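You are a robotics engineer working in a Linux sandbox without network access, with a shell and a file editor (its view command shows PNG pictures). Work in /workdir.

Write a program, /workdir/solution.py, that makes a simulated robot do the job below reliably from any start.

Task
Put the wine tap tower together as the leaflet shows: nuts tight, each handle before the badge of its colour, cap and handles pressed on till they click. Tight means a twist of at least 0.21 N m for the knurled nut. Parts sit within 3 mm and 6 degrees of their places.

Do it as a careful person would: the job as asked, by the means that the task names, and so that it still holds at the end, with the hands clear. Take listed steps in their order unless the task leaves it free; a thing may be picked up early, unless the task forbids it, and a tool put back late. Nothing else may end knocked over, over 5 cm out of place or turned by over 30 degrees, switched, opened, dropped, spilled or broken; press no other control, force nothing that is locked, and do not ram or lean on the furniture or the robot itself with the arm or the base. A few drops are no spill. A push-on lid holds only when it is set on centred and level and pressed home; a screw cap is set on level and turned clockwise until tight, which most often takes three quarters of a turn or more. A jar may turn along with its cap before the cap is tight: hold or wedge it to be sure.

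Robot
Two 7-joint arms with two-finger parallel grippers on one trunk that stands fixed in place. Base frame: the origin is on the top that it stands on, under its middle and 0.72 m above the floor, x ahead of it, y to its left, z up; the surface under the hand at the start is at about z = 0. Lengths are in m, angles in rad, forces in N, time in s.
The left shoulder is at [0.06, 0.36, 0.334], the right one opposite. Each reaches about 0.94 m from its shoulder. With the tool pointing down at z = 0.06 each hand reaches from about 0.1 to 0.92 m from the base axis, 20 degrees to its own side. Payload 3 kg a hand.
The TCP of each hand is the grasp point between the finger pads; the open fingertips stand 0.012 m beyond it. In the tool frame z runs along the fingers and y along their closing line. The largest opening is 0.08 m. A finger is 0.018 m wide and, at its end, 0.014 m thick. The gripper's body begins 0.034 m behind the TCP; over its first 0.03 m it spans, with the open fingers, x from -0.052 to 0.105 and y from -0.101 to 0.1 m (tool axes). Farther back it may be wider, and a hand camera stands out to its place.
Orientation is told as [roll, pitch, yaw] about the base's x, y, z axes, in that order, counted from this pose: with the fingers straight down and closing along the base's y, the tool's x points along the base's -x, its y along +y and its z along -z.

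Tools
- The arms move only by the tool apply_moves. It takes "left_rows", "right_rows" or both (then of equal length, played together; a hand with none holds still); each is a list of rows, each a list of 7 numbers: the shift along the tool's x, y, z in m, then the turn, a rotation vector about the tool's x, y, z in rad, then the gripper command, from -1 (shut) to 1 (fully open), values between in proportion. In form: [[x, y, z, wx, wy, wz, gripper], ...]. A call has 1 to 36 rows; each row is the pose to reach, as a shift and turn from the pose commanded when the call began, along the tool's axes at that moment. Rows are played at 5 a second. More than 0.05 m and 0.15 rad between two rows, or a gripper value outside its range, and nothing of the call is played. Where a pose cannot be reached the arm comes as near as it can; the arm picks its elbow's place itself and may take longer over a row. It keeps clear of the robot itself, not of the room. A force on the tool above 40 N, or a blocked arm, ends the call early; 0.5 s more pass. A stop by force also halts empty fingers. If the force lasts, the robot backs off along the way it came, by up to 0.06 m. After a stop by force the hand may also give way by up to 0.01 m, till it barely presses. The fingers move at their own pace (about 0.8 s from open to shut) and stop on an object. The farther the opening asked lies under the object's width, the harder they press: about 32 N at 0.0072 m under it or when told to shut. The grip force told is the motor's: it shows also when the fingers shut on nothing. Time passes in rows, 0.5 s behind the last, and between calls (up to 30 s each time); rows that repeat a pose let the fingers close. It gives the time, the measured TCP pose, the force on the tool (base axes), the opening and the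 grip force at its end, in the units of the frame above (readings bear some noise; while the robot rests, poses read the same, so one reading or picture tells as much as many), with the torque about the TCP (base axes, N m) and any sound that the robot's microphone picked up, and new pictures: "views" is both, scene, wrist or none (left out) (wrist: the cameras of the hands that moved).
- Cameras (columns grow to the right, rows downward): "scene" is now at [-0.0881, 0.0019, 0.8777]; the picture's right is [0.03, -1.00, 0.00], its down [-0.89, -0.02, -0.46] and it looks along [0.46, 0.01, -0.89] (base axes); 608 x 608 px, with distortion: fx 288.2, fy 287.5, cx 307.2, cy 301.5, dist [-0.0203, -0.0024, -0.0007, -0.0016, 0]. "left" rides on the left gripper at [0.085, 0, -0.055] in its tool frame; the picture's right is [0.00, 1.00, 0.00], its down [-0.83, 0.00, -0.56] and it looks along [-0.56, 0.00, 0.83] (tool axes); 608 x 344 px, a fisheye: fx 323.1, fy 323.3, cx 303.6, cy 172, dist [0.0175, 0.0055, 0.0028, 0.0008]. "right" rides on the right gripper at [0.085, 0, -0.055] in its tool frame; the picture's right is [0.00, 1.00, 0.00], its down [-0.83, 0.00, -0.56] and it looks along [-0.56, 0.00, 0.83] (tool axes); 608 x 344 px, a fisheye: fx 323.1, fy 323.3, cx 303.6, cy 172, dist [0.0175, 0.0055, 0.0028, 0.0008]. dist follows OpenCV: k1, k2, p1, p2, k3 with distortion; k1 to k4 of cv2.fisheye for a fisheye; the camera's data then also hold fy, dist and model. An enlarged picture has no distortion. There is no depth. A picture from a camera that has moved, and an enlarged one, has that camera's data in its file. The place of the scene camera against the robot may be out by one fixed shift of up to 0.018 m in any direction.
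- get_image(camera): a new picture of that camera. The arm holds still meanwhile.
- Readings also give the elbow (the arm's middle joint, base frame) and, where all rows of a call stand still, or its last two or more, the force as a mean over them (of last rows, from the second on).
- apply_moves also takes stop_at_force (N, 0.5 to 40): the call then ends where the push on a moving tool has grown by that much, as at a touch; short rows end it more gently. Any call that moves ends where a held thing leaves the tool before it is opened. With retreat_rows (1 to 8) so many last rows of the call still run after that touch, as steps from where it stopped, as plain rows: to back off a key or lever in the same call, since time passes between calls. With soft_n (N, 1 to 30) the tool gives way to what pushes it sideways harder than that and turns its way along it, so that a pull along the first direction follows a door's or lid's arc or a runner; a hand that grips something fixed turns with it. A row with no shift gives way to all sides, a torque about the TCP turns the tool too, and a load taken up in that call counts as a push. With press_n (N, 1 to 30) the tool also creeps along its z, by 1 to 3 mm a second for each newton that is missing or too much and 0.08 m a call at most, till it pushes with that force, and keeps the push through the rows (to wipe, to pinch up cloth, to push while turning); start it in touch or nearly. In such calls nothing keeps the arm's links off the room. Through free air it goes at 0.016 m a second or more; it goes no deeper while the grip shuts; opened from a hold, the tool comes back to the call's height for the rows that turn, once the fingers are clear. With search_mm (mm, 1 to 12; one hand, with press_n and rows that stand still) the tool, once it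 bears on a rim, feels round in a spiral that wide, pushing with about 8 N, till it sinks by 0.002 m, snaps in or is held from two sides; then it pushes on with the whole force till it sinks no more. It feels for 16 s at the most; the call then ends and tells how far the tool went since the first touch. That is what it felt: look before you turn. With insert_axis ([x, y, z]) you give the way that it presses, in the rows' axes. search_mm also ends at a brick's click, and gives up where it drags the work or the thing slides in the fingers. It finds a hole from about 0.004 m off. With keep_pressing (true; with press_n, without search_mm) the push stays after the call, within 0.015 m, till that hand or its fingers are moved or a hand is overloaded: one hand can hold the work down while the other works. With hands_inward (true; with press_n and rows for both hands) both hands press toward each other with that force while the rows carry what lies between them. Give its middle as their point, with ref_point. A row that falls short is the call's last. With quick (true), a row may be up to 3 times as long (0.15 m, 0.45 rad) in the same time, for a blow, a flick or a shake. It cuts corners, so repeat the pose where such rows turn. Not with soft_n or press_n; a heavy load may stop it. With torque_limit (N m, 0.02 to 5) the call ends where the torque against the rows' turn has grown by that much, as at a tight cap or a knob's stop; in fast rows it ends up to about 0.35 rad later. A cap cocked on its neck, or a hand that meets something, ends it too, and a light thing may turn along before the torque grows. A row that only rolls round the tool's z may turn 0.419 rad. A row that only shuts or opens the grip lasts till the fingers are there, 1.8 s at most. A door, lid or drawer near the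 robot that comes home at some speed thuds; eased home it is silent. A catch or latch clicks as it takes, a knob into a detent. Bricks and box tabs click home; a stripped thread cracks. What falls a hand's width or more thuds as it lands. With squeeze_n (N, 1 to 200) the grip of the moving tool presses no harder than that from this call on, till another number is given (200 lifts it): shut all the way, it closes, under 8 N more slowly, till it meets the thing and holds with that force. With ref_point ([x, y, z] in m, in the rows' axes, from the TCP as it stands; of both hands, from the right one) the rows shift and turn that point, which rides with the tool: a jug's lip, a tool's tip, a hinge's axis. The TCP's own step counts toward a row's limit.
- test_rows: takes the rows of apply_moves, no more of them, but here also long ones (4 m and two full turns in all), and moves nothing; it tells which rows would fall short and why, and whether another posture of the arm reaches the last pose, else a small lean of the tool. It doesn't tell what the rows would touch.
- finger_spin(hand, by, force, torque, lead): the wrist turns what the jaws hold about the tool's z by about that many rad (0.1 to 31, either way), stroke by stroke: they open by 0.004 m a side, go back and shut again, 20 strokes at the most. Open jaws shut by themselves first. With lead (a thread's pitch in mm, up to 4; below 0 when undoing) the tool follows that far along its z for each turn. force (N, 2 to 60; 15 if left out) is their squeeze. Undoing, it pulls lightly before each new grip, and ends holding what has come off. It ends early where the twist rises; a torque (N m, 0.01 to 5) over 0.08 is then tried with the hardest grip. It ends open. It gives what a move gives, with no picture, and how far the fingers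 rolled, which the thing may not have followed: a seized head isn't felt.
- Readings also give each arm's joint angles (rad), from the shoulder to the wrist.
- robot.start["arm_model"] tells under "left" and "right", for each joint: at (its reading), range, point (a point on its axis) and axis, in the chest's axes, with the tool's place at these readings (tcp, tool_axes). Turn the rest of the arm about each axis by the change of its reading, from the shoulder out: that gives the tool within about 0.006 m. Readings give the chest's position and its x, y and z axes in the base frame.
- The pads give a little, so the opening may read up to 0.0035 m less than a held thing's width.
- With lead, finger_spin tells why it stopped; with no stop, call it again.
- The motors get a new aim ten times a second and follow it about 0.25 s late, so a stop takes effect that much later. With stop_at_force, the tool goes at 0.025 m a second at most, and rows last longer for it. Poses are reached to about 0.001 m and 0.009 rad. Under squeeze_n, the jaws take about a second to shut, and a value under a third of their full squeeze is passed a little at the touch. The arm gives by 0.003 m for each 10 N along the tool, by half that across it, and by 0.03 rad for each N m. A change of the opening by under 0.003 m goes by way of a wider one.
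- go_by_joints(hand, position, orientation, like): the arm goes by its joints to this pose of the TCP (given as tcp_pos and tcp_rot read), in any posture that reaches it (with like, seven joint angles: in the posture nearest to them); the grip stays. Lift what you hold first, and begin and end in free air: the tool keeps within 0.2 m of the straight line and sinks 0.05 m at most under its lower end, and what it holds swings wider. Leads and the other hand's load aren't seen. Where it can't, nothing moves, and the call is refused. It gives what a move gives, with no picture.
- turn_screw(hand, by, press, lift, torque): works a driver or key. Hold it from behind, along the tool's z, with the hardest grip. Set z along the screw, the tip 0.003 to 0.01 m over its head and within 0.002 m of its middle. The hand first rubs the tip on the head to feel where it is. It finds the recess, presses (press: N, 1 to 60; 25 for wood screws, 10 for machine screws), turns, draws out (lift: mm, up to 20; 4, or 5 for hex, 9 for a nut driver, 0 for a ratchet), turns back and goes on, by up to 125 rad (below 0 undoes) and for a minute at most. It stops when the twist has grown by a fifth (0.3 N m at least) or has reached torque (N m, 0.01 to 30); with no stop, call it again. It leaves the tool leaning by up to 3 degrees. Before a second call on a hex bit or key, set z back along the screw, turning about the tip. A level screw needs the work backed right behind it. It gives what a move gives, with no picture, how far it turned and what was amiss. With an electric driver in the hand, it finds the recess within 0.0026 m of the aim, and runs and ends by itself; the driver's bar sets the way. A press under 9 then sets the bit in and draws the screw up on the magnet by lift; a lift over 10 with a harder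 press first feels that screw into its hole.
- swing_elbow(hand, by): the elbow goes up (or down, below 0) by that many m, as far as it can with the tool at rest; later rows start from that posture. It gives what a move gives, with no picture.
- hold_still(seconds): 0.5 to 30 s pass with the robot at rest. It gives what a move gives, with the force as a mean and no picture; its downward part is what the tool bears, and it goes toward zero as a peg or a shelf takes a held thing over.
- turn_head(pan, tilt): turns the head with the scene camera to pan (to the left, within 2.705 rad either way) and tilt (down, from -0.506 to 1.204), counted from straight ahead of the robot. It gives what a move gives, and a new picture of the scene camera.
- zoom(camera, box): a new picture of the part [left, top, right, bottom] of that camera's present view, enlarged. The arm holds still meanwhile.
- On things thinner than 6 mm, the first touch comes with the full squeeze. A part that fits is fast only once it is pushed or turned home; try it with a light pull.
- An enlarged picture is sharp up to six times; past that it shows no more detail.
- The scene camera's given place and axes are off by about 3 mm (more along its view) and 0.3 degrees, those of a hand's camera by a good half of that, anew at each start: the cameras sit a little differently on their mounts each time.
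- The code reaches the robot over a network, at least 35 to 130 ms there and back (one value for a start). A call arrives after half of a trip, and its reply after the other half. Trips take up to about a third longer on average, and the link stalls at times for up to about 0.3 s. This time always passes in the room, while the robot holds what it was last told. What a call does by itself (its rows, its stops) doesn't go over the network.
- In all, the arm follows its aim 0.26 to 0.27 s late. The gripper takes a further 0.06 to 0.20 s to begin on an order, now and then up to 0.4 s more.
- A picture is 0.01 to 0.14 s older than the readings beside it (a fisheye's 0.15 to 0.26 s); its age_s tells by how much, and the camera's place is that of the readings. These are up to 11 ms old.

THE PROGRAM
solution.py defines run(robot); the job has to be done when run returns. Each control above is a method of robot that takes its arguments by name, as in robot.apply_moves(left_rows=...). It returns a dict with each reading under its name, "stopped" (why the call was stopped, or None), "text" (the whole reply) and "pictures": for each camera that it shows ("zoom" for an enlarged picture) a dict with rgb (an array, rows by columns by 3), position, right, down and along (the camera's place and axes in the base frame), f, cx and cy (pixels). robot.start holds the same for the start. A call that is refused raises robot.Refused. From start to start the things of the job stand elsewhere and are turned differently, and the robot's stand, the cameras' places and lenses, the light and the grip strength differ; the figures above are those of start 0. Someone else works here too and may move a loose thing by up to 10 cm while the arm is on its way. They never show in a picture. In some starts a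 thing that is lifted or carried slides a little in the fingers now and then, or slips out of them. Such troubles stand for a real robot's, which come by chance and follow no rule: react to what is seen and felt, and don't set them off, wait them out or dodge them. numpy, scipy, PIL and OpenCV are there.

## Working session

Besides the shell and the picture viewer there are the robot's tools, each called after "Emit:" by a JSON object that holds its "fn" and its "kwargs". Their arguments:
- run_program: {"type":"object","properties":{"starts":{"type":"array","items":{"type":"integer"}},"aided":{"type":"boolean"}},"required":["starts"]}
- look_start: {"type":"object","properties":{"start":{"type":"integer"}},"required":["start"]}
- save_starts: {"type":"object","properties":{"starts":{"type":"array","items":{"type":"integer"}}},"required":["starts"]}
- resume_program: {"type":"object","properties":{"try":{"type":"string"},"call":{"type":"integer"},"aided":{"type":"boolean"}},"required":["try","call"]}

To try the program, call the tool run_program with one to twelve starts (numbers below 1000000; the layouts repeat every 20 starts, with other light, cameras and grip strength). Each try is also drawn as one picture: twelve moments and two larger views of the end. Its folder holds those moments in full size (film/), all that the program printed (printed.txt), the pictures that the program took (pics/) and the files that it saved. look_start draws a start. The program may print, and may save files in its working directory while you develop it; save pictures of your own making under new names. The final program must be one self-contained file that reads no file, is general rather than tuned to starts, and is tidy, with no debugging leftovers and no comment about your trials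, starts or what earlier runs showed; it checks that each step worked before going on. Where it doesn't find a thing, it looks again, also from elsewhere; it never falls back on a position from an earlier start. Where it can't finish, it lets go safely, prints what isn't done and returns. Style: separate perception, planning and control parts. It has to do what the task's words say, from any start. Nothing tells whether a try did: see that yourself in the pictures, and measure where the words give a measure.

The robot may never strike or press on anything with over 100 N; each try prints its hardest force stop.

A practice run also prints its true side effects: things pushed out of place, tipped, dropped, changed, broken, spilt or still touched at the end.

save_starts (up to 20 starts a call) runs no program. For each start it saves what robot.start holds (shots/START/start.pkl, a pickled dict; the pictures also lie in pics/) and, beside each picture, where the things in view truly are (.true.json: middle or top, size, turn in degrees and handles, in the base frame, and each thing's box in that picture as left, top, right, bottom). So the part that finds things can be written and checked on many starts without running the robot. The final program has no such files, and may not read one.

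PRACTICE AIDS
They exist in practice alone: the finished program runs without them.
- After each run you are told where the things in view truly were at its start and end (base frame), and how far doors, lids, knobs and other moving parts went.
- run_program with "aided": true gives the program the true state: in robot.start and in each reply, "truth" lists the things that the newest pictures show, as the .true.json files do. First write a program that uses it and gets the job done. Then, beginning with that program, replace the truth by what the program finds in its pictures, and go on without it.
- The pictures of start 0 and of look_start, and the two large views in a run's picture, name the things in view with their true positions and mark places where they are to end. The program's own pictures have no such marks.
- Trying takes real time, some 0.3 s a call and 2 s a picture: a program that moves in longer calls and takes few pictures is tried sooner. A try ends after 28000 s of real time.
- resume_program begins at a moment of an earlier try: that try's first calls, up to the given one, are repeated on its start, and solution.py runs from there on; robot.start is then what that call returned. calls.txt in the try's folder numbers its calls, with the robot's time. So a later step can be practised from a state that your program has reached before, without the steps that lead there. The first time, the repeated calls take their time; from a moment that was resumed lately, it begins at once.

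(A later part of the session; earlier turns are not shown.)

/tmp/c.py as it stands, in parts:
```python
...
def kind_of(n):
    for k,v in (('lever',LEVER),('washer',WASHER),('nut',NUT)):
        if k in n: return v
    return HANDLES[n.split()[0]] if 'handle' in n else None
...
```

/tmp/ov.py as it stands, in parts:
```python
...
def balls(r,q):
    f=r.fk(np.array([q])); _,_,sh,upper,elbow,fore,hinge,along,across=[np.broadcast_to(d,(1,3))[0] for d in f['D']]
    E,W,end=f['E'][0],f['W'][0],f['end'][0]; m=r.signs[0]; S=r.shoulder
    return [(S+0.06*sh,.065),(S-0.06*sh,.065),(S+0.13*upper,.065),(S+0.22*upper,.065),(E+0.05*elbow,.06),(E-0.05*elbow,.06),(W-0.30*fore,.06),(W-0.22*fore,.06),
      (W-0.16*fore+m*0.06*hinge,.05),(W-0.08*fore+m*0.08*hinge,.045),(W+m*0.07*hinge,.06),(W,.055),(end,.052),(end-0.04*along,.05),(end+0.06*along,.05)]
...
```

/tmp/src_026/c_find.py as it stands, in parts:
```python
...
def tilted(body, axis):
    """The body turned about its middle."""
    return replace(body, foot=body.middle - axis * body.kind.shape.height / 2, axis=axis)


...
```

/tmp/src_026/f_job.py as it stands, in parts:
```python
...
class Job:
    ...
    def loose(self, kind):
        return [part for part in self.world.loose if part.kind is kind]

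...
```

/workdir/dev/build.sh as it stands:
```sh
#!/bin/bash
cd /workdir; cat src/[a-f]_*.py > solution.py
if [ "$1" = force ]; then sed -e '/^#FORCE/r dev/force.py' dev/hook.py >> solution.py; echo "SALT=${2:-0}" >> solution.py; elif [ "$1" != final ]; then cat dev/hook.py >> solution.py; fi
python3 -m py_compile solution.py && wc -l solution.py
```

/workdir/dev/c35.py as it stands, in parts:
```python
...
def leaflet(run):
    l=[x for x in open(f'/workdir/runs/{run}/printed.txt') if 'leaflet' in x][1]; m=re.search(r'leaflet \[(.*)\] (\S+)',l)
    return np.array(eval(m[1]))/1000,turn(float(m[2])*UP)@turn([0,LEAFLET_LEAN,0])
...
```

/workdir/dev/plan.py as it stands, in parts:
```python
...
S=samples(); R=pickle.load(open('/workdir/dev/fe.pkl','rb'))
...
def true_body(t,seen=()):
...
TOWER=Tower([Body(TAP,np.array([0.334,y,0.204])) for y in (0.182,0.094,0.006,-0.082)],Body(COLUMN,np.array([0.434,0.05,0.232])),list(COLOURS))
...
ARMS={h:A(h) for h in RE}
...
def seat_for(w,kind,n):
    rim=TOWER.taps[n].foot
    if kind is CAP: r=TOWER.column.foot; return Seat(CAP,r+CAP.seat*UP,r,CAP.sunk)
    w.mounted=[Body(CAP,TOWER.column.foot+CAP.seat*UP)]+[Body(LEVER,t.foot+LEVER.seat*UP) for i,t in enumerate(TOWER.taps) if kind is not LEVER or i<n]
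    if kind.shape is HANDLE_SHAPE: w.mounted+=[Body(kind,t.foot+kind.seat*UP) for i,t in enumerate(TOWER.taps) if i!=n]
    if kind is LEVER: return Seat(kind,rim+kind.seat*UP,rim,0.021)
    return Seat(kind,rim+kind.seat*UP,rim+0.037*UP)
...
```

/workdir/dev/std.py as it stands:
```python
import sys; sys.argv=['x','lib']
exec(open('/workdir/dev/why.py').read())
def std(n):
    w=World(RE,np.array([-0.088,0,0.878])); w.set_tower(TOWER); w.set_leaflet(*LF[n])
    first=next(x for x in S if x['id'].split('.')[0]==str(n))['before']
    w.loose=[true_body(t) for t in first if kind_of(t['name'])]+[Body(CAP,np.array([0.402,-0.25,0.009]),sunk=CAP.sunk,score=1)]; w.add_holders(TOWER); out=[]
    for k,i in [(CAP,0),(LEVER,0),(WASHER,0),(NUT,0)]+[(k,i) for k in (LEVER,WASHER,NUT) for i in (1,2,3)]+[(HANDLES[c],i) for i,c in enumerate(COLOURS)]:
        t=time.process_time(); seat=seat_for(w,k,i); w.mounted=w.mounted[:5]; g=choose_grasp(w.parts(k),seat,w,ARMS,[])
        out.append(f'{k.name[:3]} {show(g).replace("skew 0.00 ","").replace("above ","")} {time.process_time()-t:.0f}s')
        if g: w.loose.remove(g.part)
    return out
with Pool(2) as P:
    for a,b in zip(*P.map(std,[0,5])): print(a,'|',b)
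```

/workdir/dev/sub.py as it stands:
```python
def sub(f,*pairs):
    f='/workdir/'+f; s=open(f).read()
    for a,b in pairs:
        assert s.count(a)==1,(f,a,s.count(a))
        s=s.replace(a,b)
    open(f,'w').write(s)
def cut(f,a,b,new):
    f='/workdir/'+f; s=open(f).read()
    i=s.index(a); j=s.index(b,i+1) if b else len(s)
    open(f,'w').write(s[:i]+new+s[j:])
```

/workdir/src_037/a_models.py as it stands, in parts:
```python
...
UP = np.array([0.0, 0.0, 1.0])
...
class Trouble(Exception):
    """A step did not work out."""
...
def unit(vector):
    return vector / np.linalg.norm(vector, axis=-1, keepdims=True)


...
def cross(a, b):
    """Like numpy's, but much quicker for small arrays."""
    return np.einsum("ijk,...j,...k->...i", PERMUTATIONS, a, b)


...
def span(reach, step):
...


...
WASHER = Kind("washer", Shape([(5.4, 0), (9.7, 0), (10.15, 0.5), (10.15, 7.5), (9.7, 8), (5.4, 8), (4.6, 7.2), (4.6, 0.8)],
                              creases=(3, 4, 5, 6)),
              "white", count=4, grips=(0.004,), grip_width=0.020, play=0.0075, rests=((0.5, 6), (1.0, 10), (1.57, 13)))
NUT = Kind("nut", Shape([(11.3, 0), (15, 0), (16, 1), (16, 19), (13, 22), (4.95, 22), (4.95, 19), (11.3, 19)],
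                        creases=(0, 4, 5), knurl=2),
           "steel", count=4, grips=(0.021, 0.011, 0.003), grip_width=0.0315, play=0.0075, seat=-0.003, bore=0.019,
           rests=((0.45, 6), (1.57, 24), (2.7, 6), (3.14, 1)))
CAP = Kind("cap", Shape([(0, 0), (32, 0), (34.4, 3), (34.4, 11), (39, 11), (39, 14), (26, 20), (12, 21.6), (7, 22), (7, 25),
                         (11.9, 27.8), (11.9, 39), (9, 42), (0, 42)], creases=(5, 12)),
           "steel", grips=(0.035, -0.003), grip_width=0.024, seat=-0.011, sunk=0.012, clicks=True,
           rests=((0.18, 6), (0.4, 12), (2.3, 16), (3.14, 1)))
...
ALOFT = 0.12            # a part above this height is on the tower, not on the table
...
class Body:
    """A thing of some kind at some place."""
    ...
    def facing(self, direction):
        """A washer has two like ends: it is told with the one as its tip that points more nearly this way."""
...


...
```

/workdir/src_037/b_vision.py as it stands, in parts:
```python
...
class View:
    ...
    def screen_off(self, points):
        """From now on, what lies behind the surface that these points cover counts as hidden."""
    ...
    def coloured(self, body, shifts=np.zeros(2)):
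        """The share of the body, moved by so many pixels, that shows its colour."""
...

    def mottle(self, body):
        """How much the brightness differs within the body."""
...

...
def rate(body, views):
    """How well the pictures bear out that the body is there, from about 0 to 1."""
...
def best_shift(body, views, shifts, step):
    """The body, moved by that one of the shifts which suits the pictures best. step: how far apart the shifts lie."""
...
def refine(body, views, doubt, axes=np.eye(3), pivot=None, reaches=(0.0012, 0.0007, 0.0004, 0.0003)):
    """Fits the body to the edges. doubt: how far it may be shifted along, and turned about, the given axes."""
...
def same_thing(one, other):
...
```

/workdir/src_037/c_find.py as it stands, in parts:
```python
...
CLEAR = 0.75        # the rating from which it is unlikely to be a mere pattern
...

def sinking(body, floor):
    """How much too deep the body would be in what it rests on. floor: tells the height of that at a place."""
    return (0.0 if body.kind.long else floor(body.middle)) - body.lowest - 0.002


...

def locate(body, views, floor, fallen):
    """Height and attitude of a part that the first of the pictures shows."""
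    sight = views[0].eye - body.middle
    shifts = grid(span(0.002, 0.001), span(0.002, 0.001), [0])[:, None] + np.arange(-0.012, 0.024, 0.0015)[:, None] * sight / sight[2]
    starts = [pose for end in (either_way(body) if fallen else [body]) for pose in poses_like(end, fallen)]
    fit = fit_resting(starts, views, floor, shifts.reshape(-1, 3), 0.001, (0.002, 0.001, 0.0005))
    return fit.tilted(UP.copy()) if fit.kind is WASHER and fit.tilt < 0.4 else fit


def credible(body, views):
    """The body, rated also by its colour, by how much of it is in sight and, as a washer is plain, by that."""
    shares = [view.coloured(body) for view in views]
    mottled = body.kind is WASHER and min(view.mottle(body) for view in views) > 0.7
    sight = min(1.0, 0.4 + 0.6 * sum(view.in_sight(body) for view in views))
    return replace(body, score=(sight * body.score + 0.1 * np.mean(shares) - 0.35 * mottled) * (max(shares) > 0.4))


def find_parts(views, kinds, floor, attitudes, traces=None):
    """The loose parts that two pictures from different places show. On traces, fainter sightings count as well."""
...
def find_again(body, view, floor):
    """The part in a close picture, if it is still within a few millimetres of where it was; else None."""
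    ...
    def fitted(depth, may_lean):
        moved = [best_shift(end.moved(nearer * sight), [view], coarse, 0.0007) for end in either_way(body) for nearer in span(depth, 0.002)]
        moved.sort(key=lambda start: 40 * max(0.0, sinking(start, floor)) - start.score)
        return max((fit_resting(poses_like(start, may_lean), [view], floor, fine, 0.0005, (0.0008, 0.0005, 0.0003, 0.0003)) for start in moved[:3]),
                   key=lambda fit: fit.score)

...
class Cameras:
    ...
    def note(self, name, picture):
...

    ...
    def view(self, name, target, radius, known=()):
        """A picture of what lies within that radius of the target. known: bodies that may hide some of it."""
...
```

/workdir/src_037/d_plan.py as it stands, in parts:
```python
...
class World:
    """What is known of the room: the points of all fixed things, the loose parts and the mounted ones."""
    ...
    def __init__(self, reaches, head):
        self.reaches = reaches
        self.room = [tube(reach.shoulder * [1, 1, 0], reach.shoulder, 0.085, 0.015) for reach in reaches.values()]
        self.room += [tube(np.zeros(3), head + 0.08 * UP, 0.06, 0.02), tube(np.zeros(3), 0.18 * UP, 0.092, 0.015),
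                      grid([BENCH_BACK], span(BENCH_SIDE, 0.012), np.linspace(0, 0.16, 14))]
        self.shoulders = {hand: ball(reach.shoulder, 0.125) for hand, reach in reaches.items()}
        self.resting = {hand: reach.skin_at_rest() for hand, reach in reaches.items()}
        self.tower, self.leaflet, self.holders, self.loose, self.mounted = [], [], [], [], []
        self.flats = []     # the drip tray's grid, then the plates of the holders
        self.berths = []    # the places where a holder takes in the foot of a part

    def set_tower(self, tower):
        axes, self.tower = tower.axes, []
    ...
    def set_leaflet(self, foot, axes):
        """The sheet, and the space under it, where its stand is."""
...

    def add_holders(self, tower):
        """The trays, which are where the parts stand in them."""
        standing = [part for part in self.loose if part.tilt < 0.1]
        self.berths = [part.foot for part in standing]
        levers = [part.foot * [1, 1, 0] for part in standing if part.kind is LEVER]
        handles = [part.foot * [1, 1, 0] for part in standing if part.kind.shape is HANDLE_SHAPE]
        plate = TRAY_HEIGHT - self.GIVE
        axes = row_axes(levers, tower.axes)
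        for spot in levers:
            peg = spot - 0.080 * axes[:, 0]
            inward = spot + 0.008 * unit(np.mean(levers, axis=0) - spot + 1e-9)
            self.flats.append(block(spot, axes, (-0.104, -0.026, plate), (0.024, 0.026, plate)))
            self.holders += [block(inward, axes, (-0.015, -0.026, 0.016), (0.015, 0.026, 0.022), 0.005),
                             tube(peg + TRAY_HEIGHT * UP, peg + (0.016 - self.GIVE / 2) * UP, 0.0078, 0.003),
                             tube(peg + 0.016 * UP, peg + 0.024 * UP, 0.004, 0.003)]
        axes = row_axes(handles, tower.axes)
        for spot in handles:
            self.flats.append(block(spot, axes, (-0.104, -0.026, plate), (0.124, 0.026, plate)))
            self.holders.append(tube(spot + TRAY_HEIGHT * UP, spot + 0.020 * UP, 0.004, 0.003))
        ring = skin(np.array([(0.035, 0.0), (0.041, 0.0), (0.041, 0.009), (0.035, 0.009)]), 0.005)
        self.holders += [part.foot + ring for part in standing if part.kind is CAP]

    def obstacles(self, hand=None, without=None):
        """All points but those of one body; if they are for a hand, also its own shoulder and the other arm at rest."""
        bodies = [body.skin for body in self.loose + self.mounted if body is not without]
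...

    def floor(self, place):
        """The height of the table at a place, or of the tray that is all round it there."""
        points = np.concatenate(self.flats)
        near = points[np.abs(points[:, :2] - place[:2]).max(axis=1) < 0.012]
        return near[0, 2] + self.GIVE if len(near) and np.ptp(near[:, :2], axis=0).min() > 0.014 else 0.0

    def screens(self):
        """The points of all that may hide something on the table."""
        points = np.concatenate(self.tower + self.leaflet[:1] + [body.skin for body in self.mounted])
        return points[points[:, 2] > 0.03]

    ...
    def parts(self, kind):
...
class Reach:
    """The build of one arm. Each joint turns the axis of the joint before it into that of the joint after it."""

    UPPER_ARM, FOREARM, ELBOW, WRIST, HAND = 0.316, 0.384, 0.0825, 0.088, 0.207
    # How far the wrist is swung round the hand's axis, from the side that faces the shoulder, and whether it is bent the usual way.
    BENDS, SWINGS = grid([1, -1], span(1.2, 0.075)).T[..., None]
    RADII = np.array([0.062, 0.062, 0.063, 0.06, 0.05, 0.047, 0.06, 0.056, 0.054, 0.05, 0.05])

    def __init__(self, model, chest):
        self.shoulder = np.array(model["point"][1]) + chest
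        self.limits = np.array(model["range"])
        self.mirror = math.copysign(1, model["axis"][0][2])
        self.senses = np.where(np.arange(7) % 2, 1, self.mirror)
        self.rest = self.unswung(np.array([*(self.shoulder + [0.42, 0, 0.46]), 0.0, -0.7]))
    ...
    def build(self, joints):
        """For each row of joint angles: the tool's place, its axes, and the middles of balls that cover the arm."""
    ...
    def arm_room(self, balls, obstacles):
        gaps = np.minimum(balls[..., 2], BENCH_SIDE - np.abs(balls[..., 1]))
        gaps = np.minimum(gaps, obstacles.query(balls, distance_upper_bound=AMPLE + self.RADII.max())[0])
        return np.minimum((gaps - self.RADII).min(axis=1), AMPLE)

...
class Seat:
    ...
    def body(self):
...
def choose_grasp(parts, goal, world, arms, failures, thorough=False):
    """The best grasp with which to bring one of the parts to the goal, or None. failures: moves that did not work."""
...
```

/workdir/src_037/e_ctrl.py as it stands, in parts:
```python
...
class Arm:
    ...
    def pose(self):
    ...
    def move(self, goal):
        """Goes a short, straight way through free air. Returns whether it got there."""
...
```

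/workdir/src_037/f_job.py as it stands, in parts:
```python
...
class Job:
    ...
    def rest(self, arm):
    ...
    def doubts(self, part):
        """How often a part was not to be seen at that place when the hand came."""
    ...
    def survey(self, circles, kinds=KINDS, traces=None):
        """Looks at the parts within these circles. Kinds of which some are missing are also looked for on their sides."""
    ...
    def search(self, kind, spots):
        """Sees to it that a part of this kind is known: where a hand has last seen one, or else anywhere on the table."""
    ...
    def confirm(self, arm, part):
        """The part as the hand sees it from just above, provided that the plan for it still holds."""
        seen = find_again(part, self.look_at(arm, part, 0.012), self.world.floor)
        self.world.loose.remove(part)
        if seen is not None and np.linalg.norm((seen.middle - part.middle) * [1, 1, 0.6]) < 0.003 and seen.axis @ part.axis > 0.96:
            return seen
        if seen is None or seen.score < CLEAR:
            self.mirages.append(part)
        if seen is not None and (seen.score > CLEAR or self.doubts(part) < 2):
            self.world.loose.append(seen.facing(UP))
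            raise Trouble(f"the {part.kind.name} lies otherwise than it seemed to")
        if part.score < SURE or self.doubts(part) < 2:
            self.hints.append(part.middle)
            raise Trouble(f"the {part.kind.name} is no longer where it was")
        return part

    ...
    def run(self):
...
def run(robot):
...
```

```bash
cd /workdir && export OMP_NUM_THREADS=1 OPENBLAS_NUM_THREADS=1 && python3 - <<'E'
exec(open('dev/sub.py').read())
cut('src/c_find.py','def sinking(body, floor):','def locate(','''def unsupported(body, floor, rise=0.0):
    """How far the body, raised by that much, would be sunk in or float. floor: tells between which heights a body can rest."""
    least, most = floor(body)
    return np.maximum(np.maximum(least - body.lowest - rise, body.lowest + rise - most) - 0.002, 0.0)


def fit_resting(starts, views, floor, shifts, step, reaches):
    """The resting part, looked for at these shifts from each start. On its foot or head is taken to be likelier than leaning."""
    def merit(fit):
        return fit.score + (0.015 if fit.kind is WASHER else 0.04) * (abs(fit.axis[2]) > 0.995) - 40 * unsupported(fit, floor)

    def on_floor(start):
        faults = unsupported(start, floor, shifts[:, 2])
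        return shifts[faults <= max(faults.min(), 0.0005)]

    starts = [best_shift(start, views, on_floor(start), step) for start in starts]
    fits = [refine(start, views, [0.003] * 3 + [np.interp(abs(start.axis[2]), [0.6, 0.9, 0.99, 1], [0.15, 0.05, 0.05, 0.01])] * 3, reaches=reaches)
            for start in sorted(starts, key=merit)[-4:]]
    fit = max(fits, key=merit).facing(UP)
    fit.score -= 40 * unsupported(fit, floor)
    return fit.tilted(UP * np.sign(fit.axis[2])) if abs(fit.axis[2]) > 0.993 else fit


''')
sub('src/c_find.py',('40 * max(0.0, sinking(start, floor)) - start.score','40 * unsupported(start, floor) - start.score'),
('''def credible(body, views):
    """The body, rated also by its colour, by how much of it is in sight and, as a washer is plain, by that."""
    shares = [view.coloured(body) for view in views]
    mottled = body.kind is WASHER and min(view.mottle(body) for view in views) > 0.7
''','''def mere_pattern(body, views):
    """Whether stripes have been taken for the part: a washer is plain, and the ribs of a lying nut do not go on beside it."""
    if body.kind is NUT and abs(body.axis[2]) < 0.5:
        aside = np.arange(0.02, 0.04, 0.0005)[:, None] * unit(cross(UP, body.axis))
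        beside = best_shift(body, views, (np.concatenate([aside, -aside])[:, None] + span(0.003, 0.001)[:, None] * body.axis).reshape(-1, 3), 0.0005)
        return rate(beside, views) > 0.75 * rate(body, views)
    return body.kind is WASHER and min(view.mottle(body) for view in views) > 0.7


def credible(body, views):
    """The body, rated also by its colour, by how much of it is in sight and by whether it may be a mere pattern."""
    shares = [view.coloured(body) for view in views]
'''),('0.35 * mottled)','0.35 * mere_pattern(body, views))'))
cut('src/d_plan.py','    def floor(self, place):','    def screens(self)','''    def floor(self, part):
        """The least and the greatest height at which a part can rest where it is: on a tray, on the bare table or on something else."""
        if self.footings is None:
            return 0.0, math.inf
        middle = part.middle
        flats, others = self.footings
        near = flats.data[flats.query_ball_point(middle * [1, 1, 0], 0.012, p=math.inf)]
        if len(near) and np.ptp(near[:, :2], axis=0).min() > 0.014 and not part.kind.long:
            return near[0, 2] + self.GIVE, math.inf
        return 0.0, 0.0 if middle[2] < ALOFT and others.query(middle[:2])[0] > part.kind.leeway + part.kind.shape.radius else math.inf

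''')
sub('src/d_plan.py',('''        self.berths = []    # the places where a holder takes in the foot of a part
''','''        self.berths = []    # the places where a holder takes in the foot of a part
        self.footings = None    # the flats, and the plan of all that stands on the table, to look things up in
'''),
('''        self.holders += [part.foot + ring for part in standing if part.kind is CAP]
''','''        self.holders += [part.foot + ring for part in standing if part.kind is CAP]
        fixed = np.concatenate(self.room + self.tower + self.flats + self.holders)
        self.footings = cKDTree(np.concatenate(self.flats)), cKDTree(fixed[fixed[:, 2] < 0.03, :2])
'''))
E
cat > dev/reg.py <<'E'
import sys,os; SRC=sys.argv[1]; MODE=sys.argv[2]
exec(open('/workdir/dev/c35.py').read())
exec(''.join(open(f).read() for f in sorted(glob.glob(f'/workdir/{SRC}/[cd]_*.py'))))
@lru_cache
def world(run):
    w=World(RE,np.array([-0.088,0,0.878])); w.set_tower(TOWER); w.set_leaflet(*leaflet(run))
    w.loose=[true_body(t) for t in S[0]['before'] if kind_of(t['name'])]+[Body(CAP,np.array([0.402,-0.25,0.009]),sunk=CAP.sunk,score=1)]; w.add_holders(TOWER); return w
T104=[dict(name='knurled nut',centre=[0.267,-0.446,0.016])]
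def err(b,truth,f):
    c=[np.linalg.norm(b.middle-t['centre']) for t in (T104 if '037' in f else truth or []) if b.kind.name.split()[-1] in t['name']]
    return round(1000*min(c,default=0.999))
def one(f):
    w=world(f.split('/')[-2]); d=kl(f); t=time.time()
    if 'again' in f:
        b,v,old,truth=d
        if b.tilt<0.1 and old is not None and old.score>0.8: return
        r=[x for x in [find_again(b,v,w.floor)] if x]
    else:
        views,old,kinds,tr,truth,_=d; kinds={b.kind for b in old}|({NUT} if '037' in f and int(f.split('/k')[1][:4])<775 else set())
        if not kinds or (NUT in kinds)!=(MODE=='nut') or MODE!='nut' and (tr is None or sum(map(ord,f))%2): return
        for v in views: v.screen_off(w.screens())
        r=find_parts(views,[NUT] if MODE=='nut' else list(kinds),w.floor,as_fallen,None if tr is None else cKDTree(tr))
    return f.split('_start')[1].replace('survey','').replace('.pkl','')+' '+' '.join(f'{b.kind.name[:3]}:{b.score:.2f}/{err(b,truth,f)}' for b in r)
fs=sorted(glob.glob('/workdir/runs/036_*/k*.pkl')+glob.glob('/workdir/runs/037_start104/k0[78]*.pkl'))
fs=[f for f in fs if ('again' in f if MODE=='again' else 'surveyF' in f and 'FP' not in f)]
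for f in fs:
    if r:=one(f): print(r,flush=True)
E
(timeout 560 python3 dev/reg.py src_037 nut > /tmp/old_nut.txt 2>&1 &  timeout 560 python3 dev/reg.py src nut > /tmp/new_nut.txt 2>&1; wait); paste -d'|' /tmp/old_nut.txt <(cut -d' ' -f2- /tmp/new_nut.txt) | sed 's/nut://g' | cut -c1-150
```

```text
14/k0370_F17 0.85/826 0.79/796|
14/k0376_F18 0.73/793 0.71/817|
14/k1165_F67 0.87/2|0.87/2
40/k0214_F3 0.95/1|0.95/1
40/k0987_F20 0.94/1|0.94/1
40/k1037_F22 0.97/518|0.97/518
40/k1057_F23 0.97/2|0.97/2
40/k1077_F24 0.96/2|0.96/2
40/k1097_F25 0.86/2 0.61/43|0.86/2 0.61/43
41/k1338_F28 0.93/2 0.74/186 0.74/167|0.93/2
42/k0309_F8 0.86/1|0.86/1
43/k0943_F19 0.86/2|0.86/2
43/k0943_F21 0.81/1|0.81/1
43/k0981_F22 0.85/1|0.85/1
43/k0981_F23 0.60/4|0.60/4
43/k1015_F24 0.62/13|0.62/13
43/k1015_F25 0.52/114|
43/k1035_F26 0.75/1|0.75/1
43/k1055_F27 0.77/1|0.77/1
43/k1061_F28 0.76/2|0.76/2
43/k1095_F29 0.55/115|
45/k0374_F5 |
47/k0222_F3 0.67/2 0.64/5|0.67/2 0.64/5
47/k0222_F4 0.63/2 0.57/4|0.65/2 0.57/4
47/k0283_F5 0.69/4|0.70/3
47/k0332_F7 0.61/1|0.61/1
47/k0332_F8 0.66/1|0.66/1
47/k0363_F9 0.61/1|0.61/1
50/k0308_F7 0.73/1|0.73/1
50/k0360_F8 0.84/1|0.84/1
50/k0360_F9 0.52/131|
50/k0919_F14 0.74/3|0.80/2
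50/k0988_F16 0.59/4|0.59/4
50/k1047_F18 0.86/1|0.86/1
50/k1064_F20 0.86/2 0.55/63|0.86/2
53/k1066_F37 0.95/1|0.95/1
53/k1233_F40 0.94/1|0.94/1
53/k1264_F41 0.65/2|0.65/2
8/k0605_F11 0.90/1|0.90/1
8/k0649_F13 0.96/1|0.96/1
8/k0649_F14 0.61/3|0.61/3
8/k0701_F15 0.81/3|0.81/3
8/k0996_F22 |
8/k1052_F25 0.70/194 0.69/177|
8/k1101_F27 0.56/185|0.56/185
8/k1101_F28 0.67/217 0.61/232|
8/k1119_F30 0.74/219 0.60/207 0.54/240|
8/k1139_F31 0.64/227 0.59/209|
8/k1156_F32 0.68/203 0.60/208 0.57/219|
8/k1175_F33 0.65/211 0.64/216 0.57/206|
8/k1194_F34 0.71/199 0.62/207|
8/k1214_F35 0.66/198 0.64/207 0.59/202|
8/k1256_F36 0.62/198 0.62/199|
|0.63/3
```

```bash
cd /workdir && export OMP_NUM_THREADS=1 OPENBLAS_NUM_THREADS=1 && tail -3 /tmp/new_nut.txt; sed -i 's/^for f in fs:/for f in [f for f in fs if not ARGS[2:] or ARGS[2] in f]:/' dev/reg.py; (timeout 400 python3 dev/reg.py src nut 037 & (timeout 280 python3 dev/reg.py src_037 again > /tmp/old_ag.txt 2>&1; timeout 280 python3 dev/reg.py src again > /tmp/new_ag.txt 2>&1); wait); wc -l /tmp/*_ag.txt; paste -d'|' /tmp/old_ag.txt /tmp/new_ag.txt | awk -F'|' '$1!=$2' | cut -c1-120
```

```text
8/k1214_F35 
8/k1256_F36 
104/k0731_F4 nut:0.63/3
14/k0370_F17 
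14/k0376_F18 
40/k1037_F22 nut:0.97/518
45/k0374_F5 
104/k0731_F4 nut:0.63/3
104/k0731_F5 
104/k0764_F6 nut:0.65/3
104/k0770_F7 
104/k0809_F12 
104/k0824_F14 
104/k0868_F17 nut:0.57/391
104/k0877_F18 nut:0.53/382
104/k0886_F19 nut:0.62/411
 145 /tmp/new_ag.txt
 145 /tmp/old_ag.txt
 290 total
47/k0381_again nut:0.69/5|47/k0381_again nut:0.67/5
104/k0738_again nut:0.49/8|104/k0738_again nut:0.52/1
```

```bash
cd /workdir && export OMP_NUM_THREADS=1 OPENBLAS_NUM_THREADS=1 && cat > /tmp/t4.py <<'E'
exec(open('/workdir/dev/c35.py').read())
import re
rows=[]
for f in sorted(glob.glob('/workdir/runs/03[4-7]_*/printed.txt')):
    for l in open(f):
        m=re.search(r'barred (\w+) \[(.*?)\] \[(.*?)\] from \[(.*?)\] \[(.*?)\]',l)
        if m: rows.append((m[1],*[np.array(m[i].split(),float) for i in (2,3,4,5)]))
print(len(rows))
def gaps(h,j):
    p,ax,b=(e[0] for e in RE[h].build(j[None])); g=np.hypot(b[:,0],b[:,1])-Reach.RADII; k=g.argmin(); return k,g[k],b[k]
seen=set()
for h,p,j,p0,j0 in rows:
    k,g,b=gaps(h,j); k0,g0,b0=gaps(h,j0); key=(h,k,round(g*300),round(b[2]*10)) if g<0.12 else (h,tuple((p[:3]*8).round()))
    if key not in seen:
        seen.add(key); print(h[0],p.round(2),'ball',k,f'gap {g*1000:.0f}',b.round(2),'| from gap',f'{g0*1000:.0f}') if g<0.12 else None
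print(len(seen), sum(gaps(r[0],r[2])[1]<0.12 for r in rows))
E
python3 /tmp/t4.py | head -40
```

```text
137
l [ 0.21 -0.19  0.17 -0.6   0.1 ] ball 4 gap 75 [ 0.12 -0.03  0.5 ] | from gap 244
l [ 0.25 -0.25  0.07  0.4  -0.2 ] ball 1 gap 66 [0.09 0.1  0.53] | from gap 110
l [ 0.32  0.09  0.27 -3.    1.19] ball 9 gap 64 [0.1  0.06 0.36] | from gap 65
r [ 0.31 -0.05  0.3  -1.04 -1.16] ball 6 gap 91 [0.14 0.05 0.44] | from gap 99
r [ 0.33 -0.04  0.34 -0.96 -1.23] ball 6 gap 92 [0.14 0.05 0.46] | from gap 99
r [ 0.34 -0.14  0.49 -1.04 -1.23] ball 5 gap 77 [ 0.09 -0.09  0.56] | from gap 136
r [ 0.37 -0.15  0.49 -1.12 -1.14] ball 5 gap 100 [ 0.13 -0.07  0.57] | from gap 112
r [ 0.32  0.    0.31  0.2  -1.09] ball 9 gap 66 [ 0.11 -0.04  0.42] | from gap 98
r [ 0.32  0.    0.31  0.2  -0.79] ball 9 gap 104 [ 0.15 -0.03  0.48] | from gap 98
r [ 0.32  0.07  0.31  0.2  -0.79] ball 9 gap 109 [0.15 0.04 0.48] | from gap 98
r [ 0.28  0.05  0.31  0.2  -0.79] ball 9 gap 54 [0.1  0.02 0.48] | from gap 98
r [ 0.06 -0.22  0.41  0.79  0.85] ball 6 gap 96 [ 0.09 -0.12  0.63] | from gap 135
l [0.31 0.34 0.25 0.4  0.3 ] ball 1 gap 95 [-0.06  0.15  0.56] | from gap 299
l [0.31 0.34 0.21 0.4  0.3 ] ball 1 gap 94 [-0.04  0.15  0.57] | from gap 299
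l [0.31 0.34 0.41 0.4  0.3 ] ball 1 gap 91 [-0.06  0.14  0.56] | from gap 299
r [ 0.19  0.26  0.05 -1.4   0.2 ] ball 0 gap 79 [ 0.1  -0.1   0.54] | from gap 101
r [ 0.19  0.26  0.05 -1.4   0.2 ] ball 4 gap 100 [0.14 0.06 0.38] | from gap 127
r [ 0.19  0.26  0.05 -1.4   0.2 ] ball 5 gap 109 [0.13 0.08 0.3 ] | from gap 134
r [ 0.2   0.21  0.16 -1.24  0.07] ball 4 gap 85 [0.13 0.01 0.48] | from gap 93
l [0.26 0.29 0.21 0.4  0.6 ] ball 1 gap 115 [-0.03  0.17  0.59] | from gap 343
l [0.26 0.33 0.21 0.4  0.6 ] ball 1 gap 84 [-0.01  0.15  0.58] | from gap 339
l [ 0.25 -0.35  0.07  0.    0.2 ] ball 1 gap 100 [0.15 0.06 0.45] | from gap 130
l [ 0.25 -0.35  0.07  0.    0.2 ] ball 1 gap 79 [0.13 0.06 0.45] | from gap 108
l [0.26 0.29 0.21 0.4  0.6 ] ball 1 gap 115 [-0.03  0.17  0.59] | from gap 340
l [ 0.24 -0.3   0.07  0.2   0.1 ] ball 1 gap 115 [0.15 0.09 0.51] | from gap 126
l [ 0.23 -0.3   0.07 -0.2  -0.2 ] ball 1 gap 115 [0.15 0.1  0.52] | from gap 156
l [0.26 0.29 0.25 0.4  0.6 ] ball 1 gap 100 [-0.05  0.16  0.57] | from gap 339
l [ 0.33  0.07  0.45  0.8  -0.89] ball 5 gap 65 [0.08 0.08 0.58] | from gap 137
l [ 0.33  0.12  0.44  0.8  -1.19] ball 6 gap 59 [0.11 0.05 0.49] | from gap 137
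r [ 0.33  0.18  0.3   1.   -0.94] ball 4 gap 78 [ 0.12 -0.05  0.48] | from gap 176
r [ 0.33  0.18  0.34  1.   -0.94] ball 4 gap 69 [ 0.11 -0.05  0.52] | from gap 123
r [ 0.33  0.18  0.3   1.   -0.94] ball 4 gap 79 [ 0.12 -0.05  0.48] | from gap 123
l [ 0.33  0.    0.37 -2.4   1.22] ball 5 gap 53 [0.1  0.02 0.49] | from gap 48
l [ 0.12 -0.16  0.05  2.26 -0.35] ball 4 gap 68 [ 0.1  -0.06  0.42] | from gap 43
l [ 0.12 -0.16  0.05  2.26 -0.35] ball 4 gap 77 [ 0.12 -0.05  0.42] | from gap 76
l [ 0.12 -0.16  0.05  2.26 -0.35] ball 5 gap 87 [ 0.1  -0.09  0.35] | from gap 56
l [ 0.25 -0.3   0.07  0.    0.  ] ball 1 gap 110 [0.14 0.09 0.51] | from gap 126
l [ 0.2  -0.19  0.45  0.4   0.3 ] ball 4 gap 48 [0.1  0.02 0.7 ] | from gap 127
58 62
```

```bash
cd /workdir && export OMP_NUM_THREADS=1 OPENBLAS_NUM_THREADS=1 && python3 - <<'E'
exec(open('dev/sub.py').read())
sub('src/d_plan.py',('''        gaps = np.minimum(gaps, obstacles.query(balls''','''        gaps[:, :2] = np.minimum(gaps[:, :2], np.linalg.norm(balls[:, :2, :2], axis=-1) - self.TRUNK)
        gaps = np.minimum(gaps, obstacles.query(balls'''),
('''0.0825, 0.088, 0.207
''','''0.0825, 0.088, 0.207
    TRUNK = 0.10    # the robot keeps its elbows at least this far from its middle
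'''))
sub('src/f_job.py',('''        if seen is None or seen.score < CLEAR:
            self.mirages.append(part)
        if seen is not None and (seen.score > CLEAR or self.doubts(part) < 2):
            self.world.loose.append(seen.facing(UP))
            raise Trouble(f"the {part.kind.name} lies otherwise than it seemed to")
''','''        if seen is not None and (seen.score > CLEAR or sum(same_thing(part, move.part) for move in self.failures) < 4):
            self.world.loose.append(seen.facing(UP))
            raise Trouble(f"the {part.kind.name} lies otherwise than it seemed to")
        self.mirages.append(part)
'''))
E
sed -i 's/P.map(std,\[0,5\])/P.map(std,[3,8])/' dev/std.py; timeout 280 python3 dev/std.py | cut -c1-150; (timeout 270 python3 dev/reg.py src_037 other > /tmp/old_o.txt 2>&1 &  timeout 270 python3 dev/reg.py src other > /tmp/new_o.txt 2>&1; wait); wc -l /tmp/*_o.txt;  paste -d'|' /tmp/old_o.txt /tmp/new_o.txt | awk -F'|' '$1!=$2' | cut -c1-150
```

```text
  57 /tmp/new_o.txt
  56 /tmp/old_o.txt
 113 total
14/k0818_F30 lev:0.86/1|14/k0818_F30 lev:0.87/1
40/k0678_F13 was:1.03/1 was:0.58/21|40/k0678_F13 was:1.03/1 was:0.58/21 was:0.55/25
40/k0702_F15 was:0.98/1 was:0.66/21 was:0.52/28 was:0.51/40|40/k0702_F15 was:0.98/1 was:0.66/21 was:0.52/38
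43/k1292_F35 yel:0.76/3|43/k1292_F35 yel:0.74/3
|8/k1464_F46 pin:0.72/2multiprocessing.pool.RemoteTraceback: 
"""
Traceback (most recent call last):
  File "/workdir/dev/std.py", line 4, in std
    w=World(RE,np.array([-0.088,0,0.878])); w.set_tower(TOWER); w.set_leaflet(*LF[n])
                                                                               ~~^^^
KeyError: 8
"""

The above exception was the direct cause of the following exception:

Traceback (most recent call last):
  File "/workdir/dev/std.py", line 13, in <module>
    for a,b in zip(*P.map(std,[3,8])): print(a,'|',b)
                    ~~~~~^^^^^^^^^^^
KeyError: 8
```

```bash
cd /workdir && export OMP_NUM_THREADS=1 OPENBLAS_NUM_THREADS=1 && sed -i 's/P.map(std,\[3,8\])/P.map(std,[0,5])/' dev/std.py; timeout 280 python3 dev/std.py | cut -c1-150; cat > /tmp/t5.py <<'E'
exec(open('/workdir/dev/c35.py').read())
def one(run):
    w=World(RE,np.array([-0.088,0,0.878])); w.set_tower(TOWER); w.set_leaflet(*leaflet(run))
    w.note([b for f in glob.glob(f'/workdir/runs/{run}/k*survey[0-9].pkl') for b in kl(f)[1]]); w.add_holders(TOWER); out=[]
    w.loose=[b for b in w.loose if b.kind is not CAP]
    for i in range(4):
        seat=seat_for(w,NUT,i); w.mounted=w.mounted[:5]; g=choose_grasp(w.parts(NUT),seat,w,ARMS,[])
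        b=RE[g.hand].build(g.onward[0].joints[None])[2][0]
        out.append(f'{g.hand[0]} y{g.pose[1]:.2f} {g.pose[3:].round(1)} c{g.cost:.1f} e{np.hypot(*b[:2,:2].T).min()*1000-62:.0f}'); w.loose.remove(g.part)
    return run[-3:]+' '+' | '.join(out)
with Pool(2) as P: print(*P.map(one,[f'037_start{n}' for n in range(100,112)]),sep='\n')
E
timeout 280 python3 /tmp/t5.py
```

```text
cap r st 35 [0.  0.2] lean 0.20 w 24 c 1.1 1s | cap r st 35 [0.  0.2] lean 0.20 w 24 c 1.1 1s
lev l st 48 [0.  0.3] lean 0.30 w 8 c 1.0 3s | lev l st 48 [0.  0.3] lean 0.30 w 8 c 1.0 3s
was l st 4 [0.4 0.6] lean 0.60 w 20 c 1.5 2s | was l st 4 [0.4 0.6] lean 0.60 w 20 c 1.5 2s
nut l st 21 [-2.8  0.3] lean 0.30 w 32 c 2.4 1s | nut l st 21 [-0.4 -0.1] lean -0.10 w 32 c 2.4 2s
lev l st 48 [0.  0.3] lean 0.30 w 8 c 1.1 2s | lev l st 48 [0.  0.3] lean 0.30 w 8 c 1.1 2s
lev l st 48 [0.  0.2] lean 0.20 w 8 c 1.1 1s | lev l st 48 [0.  0.2] lean 0.20 w 8 c 1.1 1s
lev l st 48 [-1.   0.1] lean 0.10 w 8 c 1.2 1s | lev l st 48 [-1.   0.1] lean 0.10 w 8 c 1.2 1s
was l st 4 [0.  0.5] lean 0.50 w 20 c 1.5 1s | was l st 4 [0.  0.4] lean 0.40 w 20 c 1.3 1s
was l st 4 [0.6 0.6] lean 0.60 w 20 c 2.1 1s | was l st 4 [0.  0.4] lean 0.40 w 20 c 1.5 1s
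was l st 4 [-0.4  0.5] lean 0.50 w 20 c 1.8 1s | was r st 4 [1.7  0.05] lean 0.54 w 20 c 2.8 1s
nut l st 21 [-0.2 -0.2] lean -0.20 w 32 c 2.8 1s | nut l st 21 [0.4 0. ] lean 0.00 w 32 c 2.0 1s
nut l st 21 [2.8 0.3] lean 0.30 w 32 c 2.4 1s | nut l st 21 [ 0.  -0.2] lean -0.20 w 32 c 1.8 1s
nut l st 21 [-2.8  0.1] lean 0.10 w 32 c 2.9 1s | nut l st 21 [2.8 0.2] lean 0.20 w 32 c 2.5 1s
gre r st 65 [0.8 0.3] lean 0.30 w 25 c 1.4 1s | gre r st 65 [0.8 0.3] lean 0.30 w 25 c 1.4 1s
yel r st 65 [0.8 0.1] lean 0.10 w 25 c 1.2 1s | yel r st 65 [0.8 0.1] lean 0.10 w 25 c 1.2 1s
pin r st 65 [0.  0.4] lean 0.40 w 25 c 1.3 1s | pin r st 65 [0.  0.4] lean 0.40 w 25 c 1.3 1s
red r st 65 [0.4 0.3] lean 0.30 w 25 c 1.0 1s | red r st 65 [0.4 0.3] lean 0.30 w 25 c 1.0 1s
100 l y-0.18 [-2.8  0.2] c2.4 e162 | l y-0.29 [-0.2 -0.2] c2.8 e156 | l y-0.24 [2.8 0.3] c2.4 e166 | l y-0.35 [-2.8  0.1] c3.0 e143
101 l y-0.19 [0.  0.1] c1.6 e141 | l y-0.30 [0. 0.] c2.1 e188 | l y-0.24 [ 0.  -0.2] c2.2 e153 | l y-0.35 [2.6 0.3] c2.9 e133
102 l y-0.19 [-0.6  0.1] c1.9 e133 | l y-0.25 [-0.4  0.1] c2.0 e143 | l y-0.30 [0.  0.1] c2.0 e186 | l y-0.36 [0.6 0.3] c2.1 e125
103 l y-0.30 [-0.2  0.1] c2.2 e185 | l y-0.24 [ 0.  -0.1] c2.1 e157 | l y-0.19 [ 0.  -0.2] c2.1 e147 | l y-0.35 [2.6 0.3] c2.6 e131
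104 l y-0.24 [0.  0.1] c2.4 e149 | l y-0.30 [0.  0.1] c2.0 e186 | l y-0.36 [0.6 0.3] c2.2 e122 | l y-0.19 [-3.   0.3] c2.3 e147
105 l y-0.30 [0. 0.] c2.3 e188 | l y-0.24 [0.4 0. ] c2.0 e139 | l y-0.20 [ 0.  -0.2] c1.8 e145 | l y-0.36 [2.8 0.1] c2.5 e169
106 l y-0.20 [-0.6  0.1] c2.4 e136 | l y-0.29 [0.2 0. ] c2.3 e159 | l y-0.35 [0.6 0.2] c2.2 e126 | l y-0.24 [-0.2 -0.3] c2.2 e178
107 l y-0.24 [0.  0.2] c2.0 e136 | l y-0.29 [0.  0.1] c1.9 e186 | l y-0.18 [-2.8  0.3] c2.1 e165 | l y-0.35 [2.6 0.3] c2.8 e130
108 l y-0.18 [0.  0.1] c1.6 e145 | l y-0.24 [0. 0.] c2.1 e142 | l y-0.29 [0.  0.2] c1.9 e162 | l y-0.35 [0.6 0.2] c2.0 e125
109 l y-0.19 [0. 0.] c1.9 e152 | l y-0.35 [0.6 0.3] c2.3 e126 | l y-0.24 [0.4 0. ] c2.1 e141 | l y-0.29 [0.  0.2] c1.8 e162
110 l y-0.19 [ 0.  -0.1] c1.9 e157 | l y-0.25 [0.4 0. ] c2.2 e138 | l y-0.30 [-0.2  0.2] c2.0 e157 | l y-0.35 [0.6 0.2] c2.2 e126
111 l y-0.24 [0.2 0.1] c2.0 e149 | l y-0.19 [ 0.  -0.2] c2.0 e146 | l y-0.35 [0.6 0.2] c2.5 e128 | l y-0.29 [3.  0.3] c2.6 e168
```

```bash
cd /workdir && rm -rf runs/036_*/pics runs/036_*/film && bash dev/build.sh force 11
```

```text
2588 solution.py
```

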